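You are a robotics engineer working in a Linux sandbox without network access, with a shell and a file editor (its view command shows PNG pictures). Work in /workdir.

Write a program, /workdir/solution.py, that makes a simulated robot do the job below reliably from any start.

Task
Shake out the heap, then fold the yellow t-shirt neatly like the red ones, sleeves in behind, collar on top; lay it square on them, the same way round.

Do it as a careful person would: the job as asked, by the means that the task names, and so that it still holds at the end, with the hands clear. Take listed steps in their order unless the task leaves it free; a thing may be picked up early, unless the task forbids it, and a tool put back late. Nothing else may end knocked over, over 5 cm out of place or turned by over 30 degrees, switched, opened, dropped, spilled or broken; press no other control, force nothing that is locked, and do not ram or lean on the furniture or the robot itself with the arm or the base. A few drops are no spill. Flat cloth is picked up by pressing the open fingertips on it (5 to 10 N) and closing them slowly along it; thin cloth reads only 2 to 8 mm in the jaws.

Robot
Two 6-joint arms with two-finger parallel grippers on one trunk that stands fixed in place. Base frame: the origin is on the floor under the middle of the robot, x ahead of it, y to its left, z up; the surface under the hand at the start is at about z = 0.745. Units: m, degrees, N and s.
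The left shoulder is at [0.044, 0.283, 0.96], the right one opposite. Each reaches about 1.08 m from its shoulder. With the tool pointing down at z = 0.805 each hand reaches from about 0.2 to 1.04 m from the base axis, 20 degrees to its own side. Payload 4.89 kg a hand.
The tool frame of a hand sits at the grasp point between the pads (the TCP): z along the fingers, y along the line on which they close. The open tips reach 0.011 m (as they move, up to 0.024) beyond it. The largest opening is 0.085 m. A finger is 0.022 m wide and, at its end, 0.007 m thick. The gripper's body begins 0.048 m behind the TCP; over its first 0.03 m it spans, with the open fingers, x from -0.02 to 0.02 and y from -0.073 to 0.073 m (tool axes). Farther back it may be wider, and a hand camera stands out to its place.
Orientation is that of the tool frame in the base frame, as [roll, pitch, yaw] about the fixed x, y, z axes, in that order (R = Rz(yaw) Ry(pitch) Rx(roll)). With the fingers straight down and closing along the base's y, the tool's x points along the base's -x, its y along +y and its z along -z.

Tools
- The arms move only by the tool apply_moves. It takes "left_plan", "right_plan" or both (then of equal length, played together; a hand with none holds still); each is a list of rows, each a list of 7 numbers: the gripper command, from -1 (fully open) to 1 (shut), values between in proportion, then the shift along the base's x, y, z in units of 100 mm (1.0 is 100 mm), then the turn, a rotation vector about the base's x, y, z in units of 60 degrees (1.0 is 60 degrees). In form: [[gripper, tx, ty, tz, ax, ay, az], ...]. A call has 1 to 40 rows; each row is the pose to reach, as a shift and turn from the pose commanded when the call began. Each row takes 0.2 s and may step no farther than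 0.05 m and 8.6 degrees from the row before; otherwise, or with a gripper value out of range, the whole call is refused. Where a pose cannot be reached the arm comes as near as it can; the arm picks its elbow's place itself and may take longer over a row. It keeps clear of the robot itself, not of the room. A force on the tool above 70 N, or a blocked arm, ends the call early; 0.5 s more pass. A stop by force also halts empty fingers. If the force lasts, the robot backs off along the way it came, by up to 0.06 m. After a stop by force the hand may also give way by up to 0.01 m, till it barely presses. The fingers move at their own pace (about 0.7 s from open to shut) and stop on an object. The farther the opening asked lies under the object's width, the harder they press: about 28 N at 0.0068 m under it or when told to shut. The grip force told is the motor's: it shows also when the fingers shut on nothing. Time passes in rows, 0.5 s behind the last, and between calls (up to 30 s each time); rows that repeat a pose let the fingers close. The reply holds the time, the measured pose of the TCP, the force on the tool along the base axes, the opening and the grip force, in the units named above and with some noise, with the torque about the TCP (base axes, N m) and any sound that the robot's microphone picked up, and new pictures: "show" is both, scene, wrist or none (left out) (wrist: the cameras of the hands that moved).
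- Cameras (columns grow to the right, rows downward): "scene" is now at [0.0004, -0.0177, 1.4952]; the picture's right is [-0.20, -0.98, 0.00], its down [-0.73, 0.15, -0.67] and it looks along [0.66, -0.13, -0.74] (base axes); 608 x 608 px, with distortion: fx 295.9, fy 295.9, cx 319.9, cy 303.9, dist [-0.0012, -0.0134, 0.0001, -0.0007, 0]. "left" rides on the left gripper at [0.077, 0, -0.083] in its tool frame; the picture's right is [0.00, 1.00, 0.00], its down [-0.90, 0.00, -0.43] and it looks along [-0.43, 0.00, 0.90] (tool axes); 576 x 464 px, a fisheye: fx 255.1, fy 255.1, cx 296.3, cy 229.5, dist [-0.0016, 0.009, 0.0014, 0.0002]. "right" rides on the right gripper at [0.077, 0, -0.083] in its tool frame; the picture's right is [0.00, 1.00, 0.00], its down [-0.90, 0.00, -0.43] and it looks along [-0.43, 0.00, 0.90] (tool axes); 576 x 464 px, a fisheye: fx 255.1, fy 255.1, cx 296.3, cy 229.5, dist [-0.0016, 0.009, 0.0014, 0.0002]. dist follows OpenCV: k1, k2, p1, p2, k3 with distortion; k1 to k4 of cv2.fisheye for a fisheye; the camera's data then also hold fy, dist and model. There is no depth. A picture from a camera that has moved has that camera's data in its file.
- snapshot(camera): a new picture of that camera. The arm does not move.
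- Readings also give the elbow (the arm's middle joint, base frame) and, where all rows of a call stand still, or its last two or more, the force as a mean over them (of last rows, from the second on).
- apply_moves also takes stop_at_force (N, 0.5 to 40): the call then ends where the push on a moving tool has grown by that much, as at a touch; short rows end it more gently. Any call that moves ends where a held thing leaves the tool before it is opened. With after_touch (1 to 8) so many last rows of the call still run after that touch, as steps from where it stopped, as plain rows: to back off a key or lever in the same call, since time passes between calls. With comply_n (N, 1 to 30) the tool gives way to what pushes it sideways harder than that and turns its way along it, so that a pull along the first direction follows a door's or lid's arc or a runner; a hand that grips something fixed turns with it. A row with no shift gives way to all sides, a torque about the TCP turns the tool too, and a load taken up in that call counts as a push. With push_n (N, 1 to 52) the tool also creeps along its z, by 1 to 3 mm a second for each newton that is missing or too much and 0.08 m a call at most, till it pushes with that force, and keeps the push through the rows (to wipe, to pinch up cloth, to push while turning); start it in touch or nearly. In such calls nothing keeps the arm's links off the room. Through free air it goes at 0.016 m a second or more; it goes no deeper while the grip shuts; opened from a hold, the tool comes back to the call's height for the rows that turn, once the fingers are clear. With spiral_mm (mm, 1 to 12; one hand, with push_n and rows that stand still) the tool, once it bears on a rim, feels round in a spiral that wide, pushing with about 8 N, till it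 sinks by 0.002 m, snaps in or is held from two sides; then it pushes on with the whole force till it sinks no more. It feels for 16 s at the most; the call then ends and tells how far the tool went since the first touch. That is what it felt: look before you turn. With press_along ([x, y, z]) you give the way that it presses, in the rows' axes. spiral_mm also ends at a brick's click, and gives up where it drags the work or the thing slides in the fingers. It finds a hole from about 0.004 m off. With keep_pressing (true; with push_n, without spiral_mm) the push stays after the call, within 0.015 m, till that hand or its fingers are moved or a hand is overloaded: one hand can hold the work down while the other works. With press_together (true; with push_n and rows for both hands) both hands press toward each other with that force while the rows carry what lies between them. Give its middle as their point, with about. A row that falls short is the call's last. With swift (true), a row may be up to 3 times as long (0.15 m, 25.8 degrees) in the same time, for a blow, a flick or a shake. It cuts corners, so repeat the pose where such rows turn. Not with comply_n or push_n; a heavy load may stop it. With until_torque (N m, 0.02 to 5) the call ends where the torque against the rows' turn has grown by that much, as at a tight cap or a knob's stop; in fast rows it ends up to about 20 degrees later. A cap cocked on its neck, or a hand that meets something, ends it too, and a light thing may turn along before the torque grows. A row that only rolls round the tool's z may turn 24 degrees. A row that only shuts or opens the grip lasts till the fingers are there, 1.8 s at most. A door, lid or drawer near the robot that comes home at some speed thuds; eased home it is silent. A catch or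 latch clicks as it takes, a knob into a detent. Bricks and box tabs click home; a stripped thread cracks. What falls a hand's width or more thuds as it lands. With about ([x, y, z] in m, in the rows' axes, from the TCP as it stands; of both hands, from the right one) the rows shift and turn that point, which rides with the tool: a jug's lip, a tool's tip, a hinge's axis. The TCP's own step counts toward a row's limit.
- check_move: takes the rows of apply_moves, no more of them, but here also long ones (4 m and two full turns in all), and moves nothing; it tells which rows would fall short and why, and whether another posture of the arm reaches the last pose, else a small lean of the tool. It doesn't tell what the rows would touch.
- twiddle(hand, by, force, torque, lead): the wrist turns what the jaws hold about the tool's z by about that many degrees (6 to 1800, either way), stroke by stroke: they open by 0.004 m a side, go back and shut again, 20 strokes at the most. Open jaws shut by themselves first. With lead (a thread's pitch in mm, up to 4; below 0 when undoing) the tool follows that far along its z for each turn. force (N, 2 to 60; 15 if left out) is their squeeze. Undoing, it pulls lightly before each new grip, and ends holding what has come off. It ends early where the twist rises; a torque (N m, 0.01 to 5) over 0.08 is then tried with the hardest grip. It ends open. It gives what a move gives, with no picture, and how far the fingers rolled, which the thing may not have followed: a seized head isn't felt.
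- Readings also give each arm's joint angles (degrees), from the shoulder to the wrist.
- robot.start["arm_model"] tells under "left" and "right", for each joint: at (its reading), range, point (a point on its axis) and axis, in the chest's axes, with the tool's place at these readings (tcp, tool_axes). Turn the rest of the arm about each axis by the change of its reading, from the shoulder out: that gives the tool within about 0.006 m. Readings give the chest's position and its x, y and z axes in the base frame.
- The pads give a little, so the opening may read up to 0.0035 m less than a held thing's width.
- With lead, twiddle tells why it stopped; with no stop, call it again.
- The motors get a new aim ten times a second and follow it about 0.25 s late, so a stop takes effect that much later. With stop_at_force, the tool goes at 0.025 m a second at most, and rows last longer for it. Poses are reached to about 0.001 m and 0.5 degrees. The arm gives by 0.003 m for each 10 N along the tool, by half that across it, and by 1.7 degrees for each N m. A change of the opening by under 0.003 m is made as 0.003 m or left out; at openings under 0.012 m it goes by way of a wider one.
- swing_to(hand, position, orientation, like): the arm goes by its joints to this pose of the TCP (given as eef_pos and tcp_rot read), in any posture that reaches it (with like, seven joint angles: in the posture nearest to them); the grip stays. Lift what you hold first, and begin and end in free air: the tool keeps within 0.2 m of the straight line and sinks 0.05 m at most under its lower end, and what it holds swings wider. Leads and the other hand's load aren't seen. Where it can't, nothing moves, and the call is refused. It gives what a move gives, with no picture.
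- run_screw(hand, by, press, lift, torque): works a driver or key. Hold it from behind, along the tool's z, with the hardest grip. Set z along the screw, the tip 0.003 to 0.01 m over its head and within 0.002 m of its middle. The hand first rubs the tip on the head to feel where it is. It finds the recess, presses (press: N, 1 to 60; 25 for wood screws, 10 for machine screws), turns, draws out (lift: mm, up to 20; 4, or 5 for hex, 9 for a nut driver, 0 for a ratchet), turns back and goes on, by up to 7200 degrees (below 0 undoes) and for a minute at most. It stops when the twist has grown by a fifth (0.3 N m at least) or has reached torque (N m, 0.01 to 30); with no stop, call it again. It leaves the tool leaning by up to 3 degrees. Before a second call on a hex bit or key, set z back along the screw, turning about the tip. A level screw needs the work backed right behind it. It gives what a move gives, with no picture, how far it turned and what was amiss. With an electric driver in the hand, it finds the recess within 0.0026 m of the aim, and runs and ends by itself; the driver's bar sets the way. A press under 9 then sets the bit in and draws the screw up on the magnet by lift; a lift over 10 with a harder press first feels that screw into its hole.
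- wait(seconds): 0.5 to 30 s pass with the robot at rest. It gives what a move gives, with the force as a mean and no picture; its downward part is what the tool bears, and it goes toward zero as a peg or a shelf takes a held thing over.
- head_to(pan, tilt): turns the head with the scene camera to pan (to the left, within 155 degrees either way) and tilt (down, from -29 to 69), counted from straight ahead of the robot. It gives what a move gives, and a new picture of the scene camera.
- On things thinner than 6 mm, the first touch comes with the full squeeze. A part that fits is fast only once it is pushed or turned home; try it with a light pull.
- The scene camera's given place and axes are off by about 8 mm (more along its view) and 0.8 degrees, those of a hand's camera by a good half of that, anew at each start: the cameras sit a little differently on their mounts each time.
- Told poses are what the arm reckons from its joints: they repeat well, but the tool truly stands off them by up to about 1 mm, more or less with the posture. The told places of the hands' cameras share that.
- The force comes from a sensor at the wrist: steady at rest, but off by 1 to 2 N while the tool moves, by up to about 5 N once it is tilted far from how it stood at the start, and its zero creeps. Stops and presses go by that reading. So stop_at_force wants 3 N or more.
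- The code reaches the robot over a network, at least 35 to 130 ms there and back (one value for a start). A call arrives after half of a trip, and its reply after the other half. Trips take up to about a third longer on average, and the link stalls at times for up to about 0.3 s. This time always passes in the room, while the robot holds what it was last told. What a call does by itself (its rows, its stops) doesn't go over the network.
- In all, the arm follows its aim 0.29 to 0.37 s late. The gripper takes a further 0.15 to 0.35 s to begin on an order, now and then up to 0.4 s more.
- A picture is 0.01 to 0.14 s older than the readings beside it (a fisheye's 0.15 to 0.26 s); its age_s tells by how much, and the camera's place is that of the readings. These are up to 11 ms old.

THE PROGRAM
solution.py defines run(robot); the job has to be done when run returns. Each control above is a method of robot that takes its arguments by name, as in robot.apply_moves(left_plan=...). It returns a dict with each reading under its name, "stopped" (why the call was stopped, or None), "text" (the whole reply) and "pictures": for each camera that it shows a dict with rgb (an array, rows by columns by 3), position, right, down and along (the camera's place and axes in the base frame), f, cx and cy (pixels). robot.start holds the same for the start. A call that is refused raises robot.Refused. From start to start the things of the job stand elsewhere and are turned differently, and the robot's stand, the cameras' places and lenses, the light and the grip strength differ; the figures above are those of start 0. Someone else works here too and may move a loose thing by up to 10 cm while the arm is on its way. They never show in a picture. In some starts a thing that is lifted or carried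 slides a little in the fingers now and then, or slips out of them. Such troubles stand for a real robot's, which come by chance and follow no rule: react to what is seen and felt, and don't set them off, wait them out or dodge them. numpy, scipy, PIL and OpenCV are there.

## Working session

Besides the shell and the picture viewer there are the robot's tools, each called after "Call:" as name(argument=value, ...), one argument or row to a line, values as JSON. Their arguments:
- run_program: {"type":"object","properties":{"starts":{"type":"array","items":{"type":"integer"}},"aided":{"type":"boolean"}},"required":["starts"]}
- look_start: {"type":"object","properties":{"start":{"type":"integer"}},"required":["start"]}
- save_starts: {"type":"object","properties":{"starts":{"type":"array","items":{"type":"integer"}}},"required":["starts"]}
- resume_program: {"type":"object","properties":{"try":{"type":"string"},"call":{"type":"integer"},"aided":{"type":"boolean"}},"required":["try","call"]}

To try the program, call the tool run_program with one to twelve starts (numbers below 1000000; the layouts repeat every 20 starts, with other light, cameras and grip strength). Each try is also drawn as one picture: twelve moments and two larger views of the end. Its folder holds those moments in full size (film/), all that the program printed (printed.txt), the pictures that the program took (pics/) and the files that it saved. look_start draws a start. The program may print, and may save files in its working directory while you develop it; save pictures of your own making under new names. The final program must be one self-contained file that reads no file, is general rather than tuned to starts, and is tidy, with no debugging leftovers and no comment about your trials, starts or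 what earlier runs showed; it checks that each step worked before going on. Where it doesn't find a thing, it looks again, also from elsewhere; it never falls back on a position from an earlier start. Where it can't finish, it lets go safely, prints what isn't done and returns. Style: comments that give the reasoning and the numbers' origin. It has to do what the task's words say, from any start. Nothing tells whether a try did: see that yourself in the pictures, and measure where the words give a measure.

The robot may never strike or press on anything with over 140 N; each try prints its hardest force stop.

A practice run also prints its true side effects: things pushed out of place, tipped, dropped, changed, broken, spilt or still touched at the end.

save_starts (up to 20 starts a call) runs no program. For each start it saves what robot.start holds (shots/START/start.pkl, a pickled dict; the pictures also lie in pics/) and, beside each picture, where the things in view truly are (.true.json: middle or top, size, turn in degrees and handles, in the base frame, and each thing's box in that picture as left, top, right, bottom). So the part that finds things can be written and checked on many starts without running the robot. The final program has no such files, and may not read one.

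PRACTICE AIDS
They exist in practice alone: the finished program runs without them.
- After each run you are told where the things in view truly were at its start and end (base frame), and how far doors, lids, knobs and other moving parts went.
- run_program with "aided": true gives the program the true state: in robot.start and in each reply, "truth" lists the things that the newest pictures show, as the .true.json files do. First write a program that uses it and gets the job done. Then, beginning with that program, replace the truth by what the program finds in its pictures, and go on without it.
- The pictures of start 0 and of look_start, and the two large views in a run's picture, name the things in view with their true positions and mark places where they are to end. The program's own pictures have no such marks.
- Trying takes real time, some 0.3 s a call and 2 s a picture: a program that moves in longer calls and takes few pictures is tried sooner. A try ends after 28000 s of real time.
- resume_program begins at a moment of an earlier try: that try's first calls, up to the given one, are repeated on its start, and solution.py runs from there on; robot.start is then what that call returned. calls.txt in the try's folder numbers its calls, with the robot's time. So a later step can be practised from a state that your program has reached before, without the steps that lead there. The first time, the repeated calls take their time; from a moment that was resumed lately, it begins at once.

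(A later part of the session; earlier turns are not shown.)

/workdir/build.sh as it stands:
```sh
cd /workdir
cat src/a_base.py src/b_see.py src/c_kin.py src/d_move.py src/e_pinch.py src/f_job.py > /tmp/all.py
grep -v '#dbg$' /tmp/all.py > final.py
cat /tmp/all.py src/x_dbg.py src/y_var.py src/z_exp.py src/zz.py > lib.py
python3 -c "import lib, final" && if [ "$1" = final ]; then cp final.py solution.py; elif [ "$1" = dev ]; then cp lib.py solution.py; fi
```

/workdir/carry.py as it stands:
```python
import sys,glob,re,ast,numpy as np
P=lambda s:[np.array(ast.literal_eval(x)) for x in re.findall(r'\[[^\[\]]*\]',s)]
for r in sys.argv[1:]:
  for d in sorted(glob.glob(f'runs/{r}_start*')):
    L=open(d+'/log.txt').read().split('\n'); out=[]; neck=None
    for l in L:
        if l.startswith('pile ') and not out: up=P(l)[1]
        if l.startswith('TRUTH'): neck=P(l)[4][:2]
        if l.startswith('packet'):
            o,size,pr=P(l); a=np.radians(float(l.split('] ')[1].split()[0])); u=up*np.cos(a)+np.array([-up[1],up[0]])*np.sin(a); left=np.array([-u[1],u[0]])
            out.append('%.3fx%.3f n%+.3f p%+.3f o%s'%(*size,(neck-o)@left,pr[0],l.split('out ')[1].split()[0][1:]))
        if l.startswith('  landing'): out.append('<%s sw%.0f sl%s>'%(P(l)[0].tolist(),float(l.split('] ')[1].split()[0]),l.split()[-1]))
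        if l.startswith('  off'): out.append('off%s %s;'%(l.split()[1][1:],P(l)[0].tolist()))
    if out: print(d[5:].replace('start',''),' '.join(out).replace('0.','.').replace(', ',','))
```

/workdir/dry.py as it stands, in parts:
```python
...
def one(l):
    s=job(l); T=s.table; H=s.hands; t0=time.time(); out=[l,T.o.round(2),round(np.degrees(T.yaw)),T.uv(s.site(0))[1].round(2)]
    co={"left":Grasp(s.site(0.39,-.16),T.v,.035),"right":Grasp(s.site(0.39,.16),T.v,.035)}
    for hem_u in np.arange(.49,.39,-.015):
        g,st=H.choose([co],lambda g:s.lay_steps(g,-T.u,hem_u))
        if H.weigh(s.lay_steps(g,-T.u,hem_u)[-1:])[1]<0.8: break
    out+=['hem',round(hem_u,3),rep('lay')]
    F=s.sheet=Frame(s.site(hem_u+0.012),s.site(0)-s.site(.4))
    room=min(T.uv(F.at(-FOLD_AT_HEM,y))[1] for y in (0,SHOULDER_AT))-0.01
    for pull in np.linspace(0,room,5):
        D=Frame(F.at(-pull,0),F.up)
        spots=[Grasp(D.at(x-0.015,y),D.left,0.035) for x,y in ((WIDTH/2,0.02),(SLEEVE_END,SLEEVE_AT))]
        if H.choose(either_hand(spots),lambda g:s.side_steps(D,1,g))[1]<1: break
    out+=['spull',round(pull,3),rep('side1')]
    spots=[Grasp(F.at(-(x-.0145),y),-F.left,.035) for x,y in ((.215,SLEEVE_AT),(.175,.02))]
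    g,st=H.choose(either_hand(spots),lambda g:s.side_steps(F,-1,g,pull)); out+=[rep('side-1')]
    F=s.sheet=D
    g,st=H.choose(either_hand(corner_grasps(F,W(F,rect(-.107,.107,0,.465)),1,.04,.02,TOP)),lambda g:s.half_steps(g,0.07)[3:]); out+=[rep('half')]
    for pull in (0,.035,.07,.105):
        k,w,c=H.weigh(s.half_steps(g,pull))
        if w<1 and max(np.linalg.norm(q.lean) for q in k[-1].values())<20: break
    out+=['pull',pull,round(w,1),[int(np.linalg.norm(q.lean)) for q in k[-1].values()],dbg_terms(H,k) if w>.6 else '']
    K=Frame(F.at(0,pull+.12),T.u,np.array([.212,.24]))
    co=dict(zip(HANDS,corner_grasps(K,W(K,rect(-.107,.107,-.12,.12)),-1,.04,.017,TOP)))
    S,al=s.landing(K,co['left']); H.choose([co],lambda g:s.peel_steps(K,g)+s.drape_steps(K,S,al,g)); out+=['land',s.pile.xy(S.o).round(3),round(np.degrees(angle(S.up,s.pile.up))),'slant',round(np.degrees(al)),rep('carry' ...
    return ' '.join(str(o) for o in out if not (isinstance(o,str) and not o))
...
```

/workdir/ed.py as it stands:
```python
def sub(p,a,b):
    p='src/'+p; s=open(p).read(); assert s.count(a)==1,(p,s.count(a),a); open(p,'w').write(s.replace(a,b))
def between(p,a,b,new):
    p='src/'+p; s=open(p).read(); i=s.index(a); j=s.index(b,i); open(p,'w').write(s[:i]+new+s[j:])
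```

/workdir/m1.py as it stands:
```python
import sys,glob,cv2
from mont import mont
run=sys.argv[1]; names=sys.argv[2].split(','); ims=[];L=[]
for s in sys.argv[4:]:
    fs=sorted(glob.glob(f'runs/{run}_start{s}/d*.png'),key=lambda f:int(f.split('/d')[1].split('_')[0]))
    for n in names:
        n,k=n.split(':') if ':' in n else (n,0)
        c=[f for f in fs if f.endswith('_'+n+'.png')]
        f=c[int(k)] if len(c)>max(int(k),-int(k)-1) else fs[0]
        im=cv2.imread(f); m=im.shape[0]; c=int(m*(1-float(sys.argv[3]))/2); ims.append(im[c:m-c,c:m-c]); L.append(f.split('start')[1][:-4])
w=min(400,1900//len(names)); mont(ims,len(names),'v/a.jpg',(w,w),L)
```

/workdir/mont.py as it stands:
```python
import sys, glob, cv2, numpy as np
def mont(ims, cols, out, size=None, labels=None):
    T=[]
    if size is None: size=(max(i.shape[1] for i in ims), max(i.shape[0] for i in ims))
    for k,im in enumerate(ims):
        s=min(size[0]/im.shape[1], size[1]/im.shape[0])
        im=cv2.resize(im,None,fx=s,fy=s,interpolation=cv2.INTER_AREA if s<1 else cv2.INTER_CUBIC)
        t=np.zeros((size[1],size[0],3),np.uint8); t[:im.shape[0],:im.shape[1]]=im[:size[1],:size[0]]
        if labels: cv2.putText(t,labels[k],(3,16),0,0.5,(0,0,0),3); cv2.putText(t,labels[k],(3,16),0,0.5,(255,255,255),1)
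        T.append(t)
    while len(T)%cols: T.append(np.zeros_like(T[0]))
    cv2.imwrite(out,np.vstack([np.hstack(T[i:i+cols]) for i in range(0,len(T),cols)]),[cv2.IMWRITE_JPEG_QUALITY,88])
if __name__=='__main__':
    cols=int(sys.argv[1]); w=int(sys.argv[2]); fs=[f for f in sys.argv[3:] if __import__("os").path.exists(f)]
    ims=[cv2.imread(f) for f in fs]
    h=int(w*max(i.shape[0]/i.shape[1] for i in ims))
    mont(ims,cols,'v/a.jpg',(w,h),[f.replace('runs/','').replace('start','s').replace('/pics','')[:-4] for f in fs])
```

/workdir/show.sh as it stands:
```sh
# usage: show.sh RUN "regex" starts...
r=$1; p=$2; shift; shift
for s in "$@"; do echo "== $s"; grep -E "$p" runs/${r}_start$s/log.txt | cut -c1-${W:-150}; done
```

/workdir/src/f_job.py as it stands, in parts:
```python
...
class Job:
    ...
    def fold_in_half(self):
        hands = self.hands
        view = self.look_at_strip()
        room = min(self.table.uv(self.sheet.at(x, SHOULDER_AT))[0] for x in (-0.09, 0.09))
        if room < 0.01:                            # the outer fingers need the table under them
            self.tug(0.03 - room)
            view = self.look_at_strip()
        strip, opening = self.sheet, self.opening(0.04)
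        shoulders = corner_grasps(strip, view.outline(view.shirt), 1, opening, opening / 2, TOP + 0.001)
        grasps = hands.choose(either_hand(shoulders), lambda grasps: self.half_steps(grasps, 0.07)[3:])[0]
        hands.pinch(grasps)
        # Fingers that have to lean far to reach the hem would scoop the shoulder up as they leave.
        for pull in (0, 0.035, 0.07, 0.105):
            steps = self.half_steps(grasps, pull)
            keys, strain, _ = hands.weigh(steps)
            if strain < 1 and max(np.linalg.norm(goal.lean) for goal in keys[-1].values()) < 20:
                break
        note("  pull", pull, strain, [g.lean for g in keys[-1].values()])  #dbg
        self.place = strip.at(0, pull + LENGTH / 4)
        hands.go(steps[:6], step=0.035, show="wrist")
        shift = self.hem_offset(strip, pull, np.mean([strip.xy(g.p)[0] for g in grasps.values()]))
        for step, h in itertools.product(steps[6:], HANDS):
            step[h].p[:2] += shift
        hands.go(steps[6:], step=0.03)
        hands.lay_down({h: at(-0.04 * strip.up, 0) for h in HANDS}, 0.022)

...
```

```bash
cd /workdir && python3 - <<'E'
from ed import *
sub('f_job.py','keys[-1].values()) < 20:','keys[-1].values()) < 26:')
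E
sed -i 's/k\[-1\].values())<20/k[-1].values())<26/' dry.py; sh build.sh dev && python3 dry.py 9 16 18 15 2>&1 | cut -c1-300
```

```text
9 [ 0.44 -0.18] 0 0.24 hem 0.49 lay 0.8 {'lspan': (0.7, 8)} skew 0.0 spull 0.066 side1 4.8 {'lspan': (4.1, 1), 'ltop': (0.7, 1)} skew -0.8 pull 0.07 0.0 [24, 0] land [0.285 0.007] 0 slant 10 t 22.1
16 [ 0.37 -0.1 ] 45 0.22 hem 0.49 spull 0.0 side1 0.6 {'lshelf': (0.4, 0), 'lspan': (0.6, 4)} skew -0.8 pull 0.035 0.0 [25, 16] land [0.034 0.031] 16 slant 20 carry 1.0 {'ltop': (0.8, 9)} skew 0.0 t 7.6
18 [ 0.37 -0.1 ] 45 0.23 hem 0.49 spull 0.0 side1 0.8 {'lspan': (0.7, 1), 'lshelf': (0.6, 4)} skew -0.8 pull 0.035 0.0 [25, 16] land [0.013 0.013] 8 slant 30 carry 0.9 {'lspan': (0.5, 9), 'ltop': (0.4, 9)} skew 0.0 t 7.2
15 [0.45 0.06] 0 0.23 hem 0.49 spull 0.0 pull 0 0.0 [25, 0] land [ 0.087 -0.022] 0 slant 30 carry 0.9 {'lspan': (0.9, 5)} skew 0.0 t 5.3
```

Call:
run_program(
  starts=[129,149,169,189,96,116,98,54,95,59,65,60],
  aided=true,
)

```text
start 129: the program ran to its end; ended at 327 s after 117 calls; force stops 0; side effects: none; picture: runs/033_start129/film.png
truly, at the start (base frame, m): yellow t-shirt middle [0.771, -0.343, 0.777], its own corners (two of the hem, then the upper outer ends) [[0.77, -0.282, 0.746], [0.799, -0.345, 0.746], [0.729, -0.441, 0.749], [0.729, -0.358, 0.746]], the middle of its top edge [0.735, -0.347, 0.804], 18% lying open
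truly, at the end (base frame, m): yellow t-shirt middle [0.695, -0.843, 0.798], its own corners (two of the hem, then the upper outer ends) [[0.772, -0.75, 0.797], [0.774, -0.841, 0.788], [0.726, -0.804, 0.791], [0.66, -0.778, 0.796]], the middle of its top edge [0.805, -0.811, 0.788], 28% lying open; folded red t-shirt middle [0.71, -0.863, 0.776], turned -62.0 degrees; folded red t-shirt middle [0.711, -0.845, 0.755], turned -64.0 degrees
truly, parts that move: white mailer left inner wall turns from 90 (shut) to 0 (open) degrees: 0 at the start, 0 to 0 on the way, 0 at the end
The yellow shirt lies folded on the pile.

start 149: the program ran to its end; ended at 340 s after 128 calls; force stops 0; side effects: none; picture: runs/033_start149/film.png
truly, at the start (base frame, m): yellow t-shirt middle [0.771, -0.343, 0.777], its own corners (two of the hem, then the upper outer ends) [[0.77, -0.282, 0.746], [0.799, -0.345, 0.746], [0.729, -0.441, 0.749], [0.729, -0.358, 0.746]], the middle of its top edge [0.735, -0.347, 0.804], 18% lying open
truly, at the end (base frame, m): yellow t-shirt middle [0.699, -0.856, 0.798], its own corners (two of the hem, then the upper outer ends) [[0.792, -0.746, 0.792], [0.818, -0.837, 0.796], [0.72, -0.876, 0.792], [0.686, -0.832, 0.791]], the middle of its top edge [0.796, -0.812, 0.8], 28% lying open; folded red t-shirt middle [0.703, -0.851, 0.776], turned -62.0 degrees; folded red t-shirt middle [0.709, -0.842, 0.755], turned -64.0 degrees
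truly, parts that move: white mailer left inner wall turns from 90 (shut) to 0 (open) degrees: 0 at the start, 0 to 0 on the way, 0 at the end
The yellow shirt lies folded on the pile.

start 169: the program ran to its end; ended at 640 s after 237 calls; force stops 0; side effects: child tee is still touched; picture: runs/033_start169/film.png
truly, at the start (base frame, m): yellow t-shirt middle [0.771, -0.343, 0.777], its own corners (two of the hem, then the upper outer ends) [[0.77, -0.282, 0.746], [0.799, -0.345, 0.746], [0.729, -0.441, 0.749], [0.729, -0.358, 0.746]], the middle of its top edge [0.735, -0.347, 0.804], 18% lying open
truly, at the end (base frame, m): yellow t-shirt middle [0.697, -0.327, 0.753], its own corners (two of the hem, then the upper outer ends) [[0.922, -0.24, 0.778], [0.934, -0.448, 0.746], [0.594, -0.37, 0.765], [0.55, -0.268, 0.762]], the middle of its top edge [0.481, -0.339, 0.747], 56% lying open; green shorts middle [1.101, -0.335, 0.776], its own corners (two of the hem, then the upper outer ends) [[1.138, -0.366, 0.746], [1.175, -0.269, 0.747], [0.984, -0.27, 0.747], [1.06, -0.389, 0.747]], the middle of its top edge [1.0, -0.422, 0.746], 22% lying open; white mailer left inner wall middle [0.905, -0.277, 0.401], turned to 0.0 degrees (shut 90.0, open 0.0)
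truly, parts that move: white mailer left inner wall turns from 90 (shut) to 0 (open) degrees: 0 at the start, 0 to 0 on the way, 0 at the end
Setback in fold_in_half: the sides are not folded in straight
Setback in shake_out: the cloth lies out of reach
Setback in shake_out: a pinch caught no cloth
While letting go: stopped in row 3 (left hand): the held thing left the tool; the commanded pose is now the measured one
cut short

start 189: the program ran to its end; ended at 318 s after 118 calls; force stops 0; side effects: none; picture: runs/033_start189/film.png
truly, at the start (base frame, m): yellow t-shirt middle [0.771, -0.343, 0.777], its own corners (two of the hem, then the upper outer ends) [[0.77, -0.282, 0.746], [0.799, -0.345, 0.746], [0.729, -0.441, 0.749], [0.729, -0.358, 0.746]], the middle of its top edge [0.735, -0.347, 0.804], 18% lying open
truly, at the end (base frame, m): yellow t-shirt middle [0.698, -0.846, 0.797], its own corners (two of the hem, then the upper outer ends) [[0.779, -0.739, 0.791], [0.781, -0.873, 0.789], [0.728, -0.85, 0.792], [0.677, -0.798, 0.795]], the middle of its top edge [0.804, -0.817, 0.788], 28% lying open; folded red t-shirt middle [0.708, -0.86, 0.776], turned -62.0 degrees; folded red t-shirt middle [0.71, -0.844, 0.755], turned -64.0 degrees
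truly, parts that move: white mailer left inner wall turns from 90 (shut) to 0 (open) degrees: 0 at the start, 0 to 0 on the way, 0 at the end
The yellow shirt lies folded on the pile.

start 96: the program ran to its end; ended at 649 s after 238 calls; force stops 0; side effects: child tee is still touched; picture: runs/033_start96/film.png
truly, at the start (base frame, m): yellow t-shirt middle [0.75, 0.051, 0.777], its own corners (two of the hem, then the upper outer ends) [[0.695, 0.077, 0.746], [0.764, 0.075, 0.746], [0.819, -0.03, 0.749], [0.745, 0.006, 0.746]], the middle of its top edge [0.738, 0.018, 0.804], 18% lying open; switch base leaflet middle [0.648, 0.524, 1.213], turned -45.0 degrees
truly, at the end (base frame, m): yellow t-shirt middle [0.664, -0.157, 0.753], its own corners (two of the hem, then the upper outer ends) [[0.674, 0.114, 0.747], [0.915, -0.116, 0.749], [0.711, -0.249, 0.766], [0.461, -0.056, 0.759]], the middle of its top edge [0.699, -0.177, 0.751], 62% lying open; folded red t-shirt middle [0.968, -0.348, 0.776], turned -26.0 degrees; folded red t-shirt middle [0.965, -0.333, 0.755], turned -28.0 degrees
truly, parts that move: white mailer left wall top turns from 90 (shut) to 0 (open) degrees: 0 at the start, 0 to 0 on the way, 0 at the end; white mailer left inner wall turns from 90 (shut) to 0 (open) degrees: 0 at the start, 0 to 0 on the way, 0 at the end
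Setback in fold_in_half: the sides are not folded in straight
Setback in fold_in_half: the sides are not folded in straight
cut short

start 116: the program ran to its end; ended at 684 s after 244 calls; force stops 0; side effects: child tee is still touched; picture: runs/033_start116/film.png
truly, at the start (base frame, m): yellow t-shirt middle [0.75, 0.052, 0.777], its own corners (two of the hem, then the upper outer ends) [[0.695, 0.077, 0.746], [0.764, 0.075, 0.746], [0.819, -0.03, 0.749], [0.745, 0.006, 0.746]], the middle of its top edge [0.738, 0.018, 0.804], 18% lying open; switch base leaflet middle [0.648, 0.524, 1.213], turned -45.0 degrees; folded red t-shirt middle [0.968, -0.348, 0.776], turned -26.0 degrees; folded red t-shirt middle [0.965, -0.333, 0.755], turned -28.0 degrees
truly, at the end (base frame, m): yellow t-shirt middle [0.696, -0.104, 0.757], its own corners (two of the hem, then the upper outer ends) [[0.742, -0.085, 0.747], [0.679, 0.122, 0.748], [0.507, -0.065, 0.751], [0.78, -0.175, 0.746]], the middle of its top edge [0.697, -0.225, 0.794], 51% lying open; folded red t-shirt middle [0.965, -0.333, 0.755], turned -28.0 degrees; folded red t-shirt middle [0.968, -0.348, 0.776], turned -26.0 degrees
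truly, parts that move: white mailer left outer wall turns from 90 (shut) to 0 (open) degrees: -0 at the start, -0 to -0 on the way, -0 at the end; white mailer left wall top turns from 90 (shut) to 0 (open) degrees: 0 at the start, 0 to 0 on the way, 0 at the end; white mailer left inner wall turns from 90 (shut) to 0 (open) degrees: 0 at the start, 0 to 0 on the way, 0 at the end
Setback in fold_in_half: the sides are not folded in straight
Setback in fold_in_half: the sides are not folded in straight
cut short

start 98: the program ran to its end; ended at 274 s after 97 calls; force stops 0; side effects: none; picture: runs/033_start98/film.png
truly, at the start (base frame, m): yellow t-shirt middle [0.739, 0.029, 0.777], its own corners (two of the hem, then the upper outer ends) [[0.679, 0.039, 0.746], [0.746, 0.055, 0.746], [0.826, -0.032, 0.749], [0.745, -0.016, 0.746]], the middle of its top edge [0.735, -0.007, 0.804], 18% lying open; switch base leaflet middle [0.648, 0.524, 1.213], turned -45.0 degrees
truly, at the end (base frame, m): yellow t-shirt middle [0.931, -0.372, 0.798], its own corners (two of the hem, then the upper outer ends) [[1.017, -0.244, 0.792], [1.075, -0.368, 0.8], [0.982, -0.443, 0.797], [0.868, -0.291, 0.802]], the middle of its top edge [1.022, -0.32, 0.793], 29% lying open; folded red t-shirt middle [0.938, -0.377, 0.776], turned -63.0 degrees; folded red t-shirt middle [0.944, -0.369, 0.755], turned -66.0 degrees
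truly, parts that move: white mailer left inner wall turns from 90 (shut) to 0 (open) degrees: 0 at the start, 0 to 0 on the way, 0 at the end
The yellow shirt lies folded on the pile.

start 54: the program ran to its end; ended at 641 s after 250 calls; force stops 0; side effects: child tee is still touched; picture: runs/033_start54/film.png
truly, at the start (base frame, m): yellow t-shirt middle [0.683, 0.228, 0.777], its own corners (two of the hem, then the upper outer ends) [[0.662, 0.285, 0.746], [0.709, 0.234, 0.746], [0.674, 0.121, 0.748], [0.647, 0.2, 0.746]], the middle of its top edge [0.65, 0.213, 0.804], 18% lying open
truly, at the end (base frame, m): yellow t-shirt middle [0.513, 0.053, 0.753], its own corners (two of the hem, then the upper outer ends) [[0.709, 0.225, 0.746], [0.722, -0.116, 0.747], [0.418, -0.116, 0.784], [0.442, 0.299, 0.76]], the middle of its top edge [0.511, 0.046, 0.754], 65% lying open; folded red t-shirt middle [0.628, -0.363, 0.755], turned -73.0 degrees; green shorts middle [1.001, 0.164, 0.776], its own corners (two of the hem, then the upper outer ends) [[1.038, 0.133, 0.746], [1.075, 0.23, 0.747], [0.884, 0.23, 0.747], [0.959, 0.111, 0.747]], the middle of its top edge [0.9, 0.078, 0.746], 22% lying open; folded red t-shirt middle [0.619, -0.375, 0.776], turned -70.0 degrees
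truly, parts that move: white mailer left inner wall turns from 90 (shut) to 0 (open) degrees: 0 at the start, 0 to 0 on the way, 0 at the end
Setback in fold_in_half: the sides are not folded in straight
Setback in fold_in_half: the sides are not folded in straight
cut short

start 95: the program ran to its end; ended at 711 s after 258 calls; force stops 0; side effects: child tee is still touched; picture: runs/033_start95/film.png
truly, at the start (base frame, m): yellow t-shirt middle [0.744, -0.054, 0.777], its own corners (two of the hem, then the upper outer ends) [[0.708, -0.004, 0.746], [0.767, -0.04, 0.746], [0.763, -0.159, 0.749], [0.717, -0.09, 0.746]], the middle of its top edge [0.716, -0.077, 0.804], 18% lying open; folded red t-shirt middle [0.688, -0.618, 0.776], turned -105.0 degrees; folded red t-shirt middle [0.697, -0.62, 0.755], turned -107.0 degrees
truly, at the end (base frame, m): yellow t-shirt middle [0.658, -0.207, 0.755], its own corners (two of the hem, then the upper outer ends) [[0.75, -0.01, 0.754], [0.711, -0.31, 0.747], [0.627, -0.247, 0.746], [0.554, -0.021, 0.759]], the middle of its top edge [0.601, -0.279, 0.771], 51% lying open; folded red t-shirt middle [0.688, -0.618, 0.776], turned -105.0 degrees; folded red t-shirt middle [0.697, -0.62, 0.755], turned -107.0 degrees
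truly, parts that move: white mailer left inner wall turns from 90 (shut) to 0 (open) degrees: 0 at the start, 0 to 0 on the way, 0 at the end
Setback in carry: forced
cut short

start 59: the program ran to its end; ended at 641 s after 238 calls; force stops 0; side effects: child tee is still touched; picture: runs/033_start59/film.png
truly, at the start (base frame, m): yellow t-shirt middle [0.741, 0.004, 0.777], its own corners (two of the hem, then the upper outer ends) [[0.726, 0.063, 0.746], [0.768, 0.008, 0.746], [0.721, -0.101, 0.749], [0.703, -0.02, 0.746]], the middle of its top edge [0.706, -0.008, 0.804], 18% lying open; switch base leaflet middle [1.079, 0.362, 1.213], turned -90.0 degrees
truly, at the end (base frame, m): yellow t-shirt middle [0.719, -0.104, 0.75], its own corners (two of the hem, then the upper outer ends) [[0.92, 0.052, 0.75], [0.92, -0.253, 0.746], [0.606, -0.279, 0.746], [0.651, 0.077, 0.746]], the middle of its top edge [0.499, -0.099, 0.747], 86% lying open; green shorts middle [1.101, -0.036, 0.776], its own corners (two of the hem, then the upper outer ends) [[1.138, -0.067, 0.746], [1.175, 0.03, 0.747], [0.984, 0.03, 0.747], [1.059, -0.089, 0.747]], the middle of its top edge [1.0, -0.122, 0.746], 22% lying open; folded red t-shirt middle [0.704, -0.472, 0.755], turned -80.0 degrees; folded red t-shirt middle [0.693, -0.485, 0.776], turned -77.0 degrees
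truly, parts that move: white mailer left inner wall turns from 90 (shut) to 0 (open) degrees: 0 at the start, 0 to 0 on the way, 0 at the end
Setback in fold_in_half: forced
Setback in lay_flat: the shirt has not come down flat
cut short

start 65: the program ran to its end; ended at 565 s after 207 calls; force stops 0; side effects: none; picture: runs/033_start65/film.png
truly, at the start (base frame, m): yellow t-shirt middle [0.602, 0.034, 0.777], its own corners (two of the hem, then the upper outer ends) [[0.575, 0.089, 0.746], [0.627, 0.044, 0.746], [0.605, -0.072, 0.748], [0.57, 0.003, 0.746]], the middle of its top edge [0.571, 0.016, 0.804], 18% lying open; switch base leaflet middle [0.929, 0.412, 1.213], turned -90.0 degrees; folded red t-shirt middle [0.551, -0.432, 0.776], turned -72.0 degrees; folded red t-shirt middle [0.56, -0.419, 0.755], turned -74.0 degrees
truly, at the end (base frame, m): yellow t-shirt middle [0.543, -0.441, 0.797], its own corners (two of the hem, then the upper outer ends) [[0.657, -0.366, 0.798], [0.689, -0.466, 0.797], [0.574, -0.528, 0.797], [0.526, -0.432, 0.791]], the middle of its top edge [0.636, -0.404, 0.795], 29% lying open; folded red t-shirt middle [0.551, -0.432, 0.776], turned -72.0 degrees; folded red t-shirt middle [0.56, -0.419, 0.755], turned -74.0 degrees
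truly, parts that move: white mailer left inner wall turns from 90 (shut) to 0 (open) degrees: 0 at the start, 0 to 0 on the way, 0 at the end
Setback in fold_in_half: forced
The yellow shirt lies folded on the pile.

start 60: the program ran to its end; ended at 641 s after 242 calls; force stops 0; side effects: child tee is still touched; picture: runs/033_start60/film.png
truly, at the start (base frame, m): yellow t-shirt middle [0.667, -0.001, 0.777], its own corners (two of the hem, then the upper outer ends) [[0.635, 0.051, 0.746], [0.692, 0.011, 0.746], [0.681, -0.107, 0.748], [0.639, -0.036, 0.746]], the middle of its top edge [0.639, -0.022, 0.804], 18% lying open; folded red t-shirt middle [0.543, -0.502, 0.776], turned -98.0 degrees; switch base leaflet middle [0.979, 0.362, 1.213], turned -90.0 degrees; folded red t-shirt middle [0.553, -0.507, 0.755], turned -100.0 degrees
truly, at the end (base frame, m): yellow t-shirt middle [0.471, -0.113, 0.76], its own corners (two of the hem, then the upper outer ends) [[0.561, 0.081, 0.754], [0.433, 0.073, 0.75], [0.599, -0.225, 0.749], [0.535, -0.094, 0.746]], the middle of its top edge [0.44, -0.325, 0.765], 33% lying open; folded red t-shirt middle [0.553, -0.507, 0.755], turned -100.0 degrees; folded red t-shirt middle [0.543, -0.502, 0.776], turned -98.0 degrees
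truly, parts that move: white mailer left inner wall turns from 90 (shut) to 0 (open) degrees: 0 at the start, 0 to 0 on the way, 0 at the end
Setback in fold_right_side: forced
Setback in lay_flat: the hem does not show
cut short
```

```bash
cd /workdir; W=170 sh show.sh 033 "^strip|SETBACK|kink|pull" 129 149 169 189 96 116 98 54 95 59 65 60; python3 - <<'E'
import glob,cv2,re
from mont import mont
ims=[];L=[]
for s in (129,149,169,189,96,116,98,54,95,59,65,60):
    fs=sorted(glob.glob(f'runs/033_start{s}/d*.png'),key=lambda f:int(f.split('/d')[1].split('_')[0]))
    last=-9
    for f in fs:
        n=int(f.split('/d')[1].split('_')[0])
        if 'fold_in_half' in f:
            if n-last>6:
                im=cv2.imread(f); m=im.shape[0]; c=int(m*.16); ims.append(im[c:m-c,c:m-c]); L.append(f[14:-4])
            last=n
mont(ims,5,'v/a.jpg',(380,380),L)
E
```

```text
== 129
  pull 0.072
  kink 0.122 -0.001
strip [0.964, -0.299] [-0.996, -0.084] [0.202, 0.502] [0.204, 0.205, 0.212, 0.207, 0.203, 0.2, 0.198, 0.193] 0.108
  pull 0.105 0.009 [array([ 21.65063509, -12.5       ]), array([0., 0.])]
== 149
  pull 0.079
  kink 0.123 0.057
strip [0.916, -0.308] [-0.991, -0.136] [0.189, 0.482] [0.2, 0.195, 0.2, 0.198, 0.194, 0.185, 0.181, 0.179] 0.101
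strip [0.966, -0.304] [-0.991, -0.133] [0.188, 0.479] [0.198, 0.197, 0.198, 0.195, 0.192, 0.184, 0.18, 0.178] 0.101
  pull 0.105 0.056 [array([ 21.65063509, -12.5       ]), array([0., 0.])]
== 169
  pull 0.083
  kink 0.129 0.115
strip [0.936, -0.317] [-0.995, -0.097] [0.198, 0.486] [0.204, 0.216, 0.213, 0.203, 0.196, 0.191, 0.188, 0.181] 0.112
SETBACK fold_in_half Spoilt('the sides are not folded in straight')
SETBACK shake_out Setback('the cloth lies out of reach')
SETBACK shake_out Setback('a pinch caught no cloth')
  pull 0.075
== 189
  pull 0.067
  kink 0.124 0.089
strip [0.94, -0.31] [-0.993, -0.115] [0.201, 0.488] [0.204, 0.219, 0.212, 0.209, 0.201, 0.195, 0.192, 0.187] 0.111
  pull 0.105 0.028 [array([ 12.5       , -21.65063509]), array([4.8985872e-16, 8.0000000e+00])]
== 96
  pull 0.0
  kink 0.108 0.224
strip [0.873, 0.091] [-0.695, -0.719] [0.183, 0.484] [0.176, 0.184, 0.188, 0.192, 0.188, 0.182, 0.178, 0.176] 0.099
SETBACK fold_in_half Spoilt('the sides are not folded in straight')
  pull 0.0
  kink 0.125 0.014
strip [0.864, 0.093] [-0.689, -0.725] [0.189, 0.481] [0.193, 0.195, 0.198, 0.202, 0.192, 0.187, 0.183, 0.179] 0.103
SETBACK fold_in_half Spoilt('the sides are not folded in straight')
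== 116
  pull 0.0
  kink 0.12 0.12
strip [0.886, 0.105] [-0.73, -0.684] [0.202, 0.492] [0.21, 0.212, 0.218, 0.21, 0.2, 0.194, 0.192, 0.186] 0.111
SETBACK fold_in_half Spoilt('the sides are not folded in straight')
  pull 0.0
  kink 0.118 0.163
strip [0.875, 0.11] [-0.669, -0.744] [0.204, 0.489] [0.179, 0.202, 0.214, 0.214, 0.205, 0.202, 0.197, 0.194] 0.108
SETBACK fold_in_half Spoilt('the sides are not folded in straight')
== 98
  pull 0.0
  kink 0.115 0.141
strip [0.889, 0.113] [-0.668, -0.744] [0.2, 0.494] [0.204, 0.212, 0.211, 0.207, 0.2, 0.192, 0.189, 0.188] 0.108
  pull 0.07 0.065 [array([25.,  0.]), array([4.8985872e-16, 8.0000000e+00])]
== 54
  pull 0.0
  kink 0.126 0.025
strip [0.841, 0.075] [-0.999, 0.046] [0.195, 0.494] [0.216, 0.213, 0.211, 0.202, 0.194, 0.182, 0.177, 0.17] 0.11
SETBACK fold_in_half Spoilt('the sides are not folded in straight')
  pull 0.0
  kink 0.108 0.249
strip [0.855, 0.106] [-0.995, 0.102] [0.205, 0.483] [0.134, 0.169, 0.197, 0.206, 0.208, 0.237, 0.262, 0.178] 0.151
SETBACK fold_in_half Spoilt('the sides are not folded in straight')
== 95
  pull 0.0
  kink 0.124 0.083
strip [0.946, -0.146] [-0.998, -0.062] [0.195, 0.494] [0.189, 0.195, 0.193, 0.198, 0.203, 0.195, 0.196, 0.191] 0.105
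  pull 0 0.067 [array([ 11.3137085, -11.3137085]), array([0., 0.])]
SETBACK carry Spoilt('forced')
== 59
  pull 0.0
  kink 0.116 0.225
strip [0.956, -0.11] [-1.0, -0.013] [0.191, 0.492] [0.182, 0.192, 0.198, 0.198, 0.194, 0.186, 0.186, 0.182] 0.101
  pull 0 0.007 [array([ 11.3137085, -11.3137085]), array([0., 0.])]
SETBACK fold_in_half Spoilt('forced')
SETBACK lay_flat Setback('the shirt has not come down flat')
== 65
  pull 0.0
  kink 0.125 0.005
strip [0.789, -0.078] [-0.999, 0.032] [0.197, 0.487] [0.208, 0.206, 0.208, 0.2, 0.194, 0.19, 0.189, 0.188] 0.106
  pull 0 0.0 [array([ 5.65685425, -5.65685425]), array([0., 0.])]
SETBACK fold_in_half Spoilt('forced')
  pull 0.0
  kink 0.132 0.002
strip [0.781, -0.065] [-1.0, -0.0] [0.195, 0.481] [0.21, 0.208, 0.206, 0.2, 0.194, 0.188, 0.184, 0.178] 0.108
  pull 0 0.0 [array([ 5.65685425, -5.65685425]), array([0., 0.])]
== 60
  pull 0.0
  kink 0.117 0.117
SETBACK fold_right_side Spoilt('forced')
SETBACK lay_flat Spoilt('the hem does not show')
```

View /workdir/v/a.jpg

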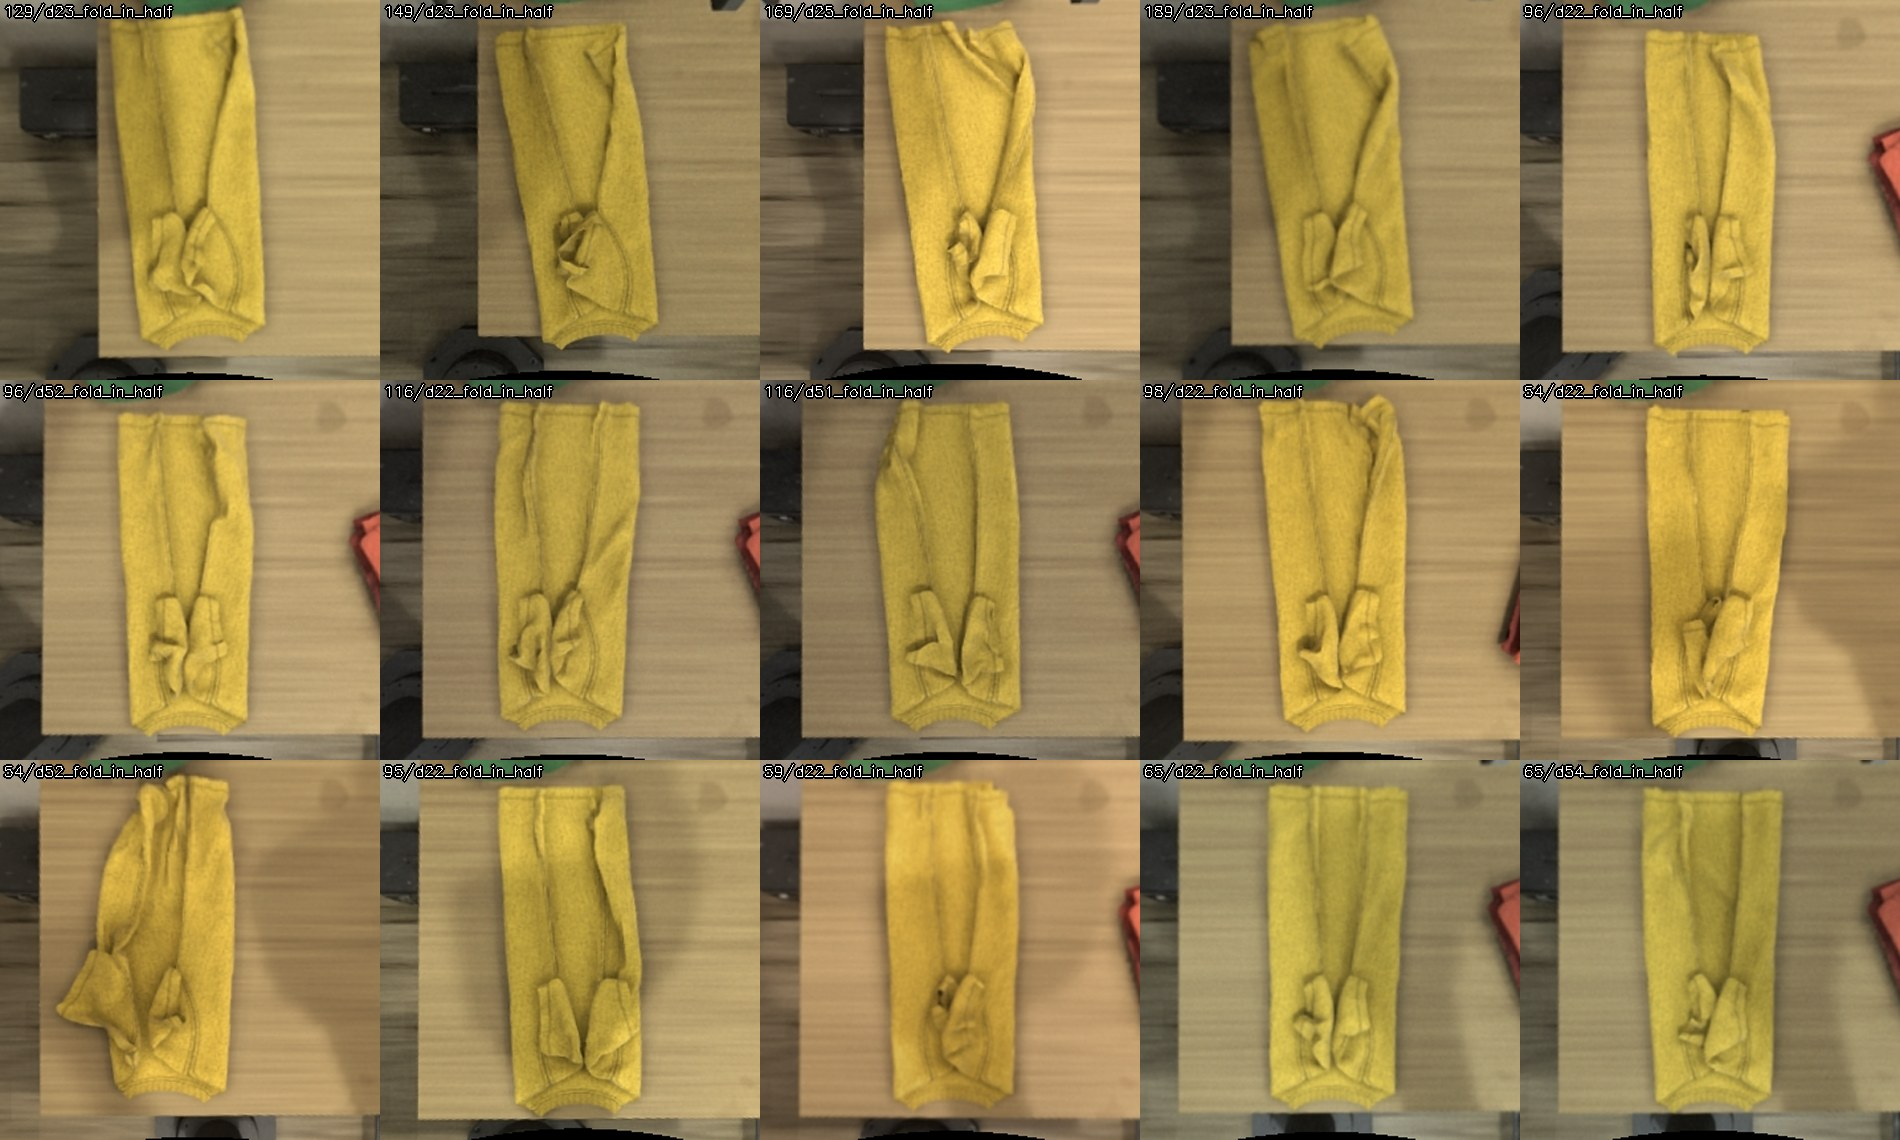

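```bash
cd /workdir && python3 carry.py 033 | cut -c1-330; python3 m1.py 033 carry:0,stack:0,final:0 0.7 129 149 189 98 65 && python3 - <<'E'
import glob,cv2,re
from mont import mont
ims=[];L=[]
for name,c in (('carry',.27),('stack',.2),('final',.08)):
  for s in (129,149,189,98,65):
    fs=sorted(glob.glob(f'runs/033_start{s}/d*_{name}.png'),key=lambda f:int(f.split('/d')[1].split('_')[0]))
    f=fs[-1] if name=='carry' else fs[0]
    im=cv2.imread(f); m=im.shape[0]; k=int(m*c); ims.append(im[k:m-k,k:m-k]); L.append(f[14:-4])
mont(ims,5,'v/a.jpg',(380,380),L)
E
```

```text
033_129 .210x.234 n-.002 p+.004 o.012 <[.3,-.0] sw0 sl1.0> .215x.239 n+.005 p+.007 o.008 off.307 [.303,-.0]; .228x.227 n-.009 p+.004 o.008 off.009 [-.0,.005]; .227x.228 n-.010 p+.006 o.005 off.012 [-.001,.001];
033_149 .197x.236 n+.005 p+.009 o.004 <[.3,-.003] sw-0 sl.0> .206x.232 n+.008 p+.005 o.008 off.309 [.308,.008]; .223x.223 n-.002 p-.003 o.005 off.015 [.002,.002]; .221x.226 n-.004 p-.002 o.004 off.011 [.001,.001];
033_189 .216x.227 n-.000 p+.010 o.009 <[.3,-.001] sw0 sl1.0> .219x.230 n-.002 p+.006 o.005 off.315 [.308,.001]; .229x.216 n-.016 p+.001 o.006 off.013 [.001,.001]; .228x.220 n-.015 p+.004 o.005 off.014 [-.001,-.001];
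033_65 .206x.230 n+.000 p+.008 o.002 <[.0,.0] sw0 sl.0> .204x.240 n+.014 p+.009 o.006 off.016 [-.002,.005]; .201x.242 n+.011 p+.011 o.005 off.013 [-.001,.004];
033_95 .212x.235 n+.005 p+.006 o.004 <[.097,-.025] sw0 sl3.0>
033_98 .218x.237 n-.002 p+.008 o.003 <[.007,.007] sw-4 sl3.0> .220x.238 n-.001 p+.002 o.008 off.019 [.01,.006]; .222x.243 n+.001 p-.000 o.006 off.017 [.01,.001];
```

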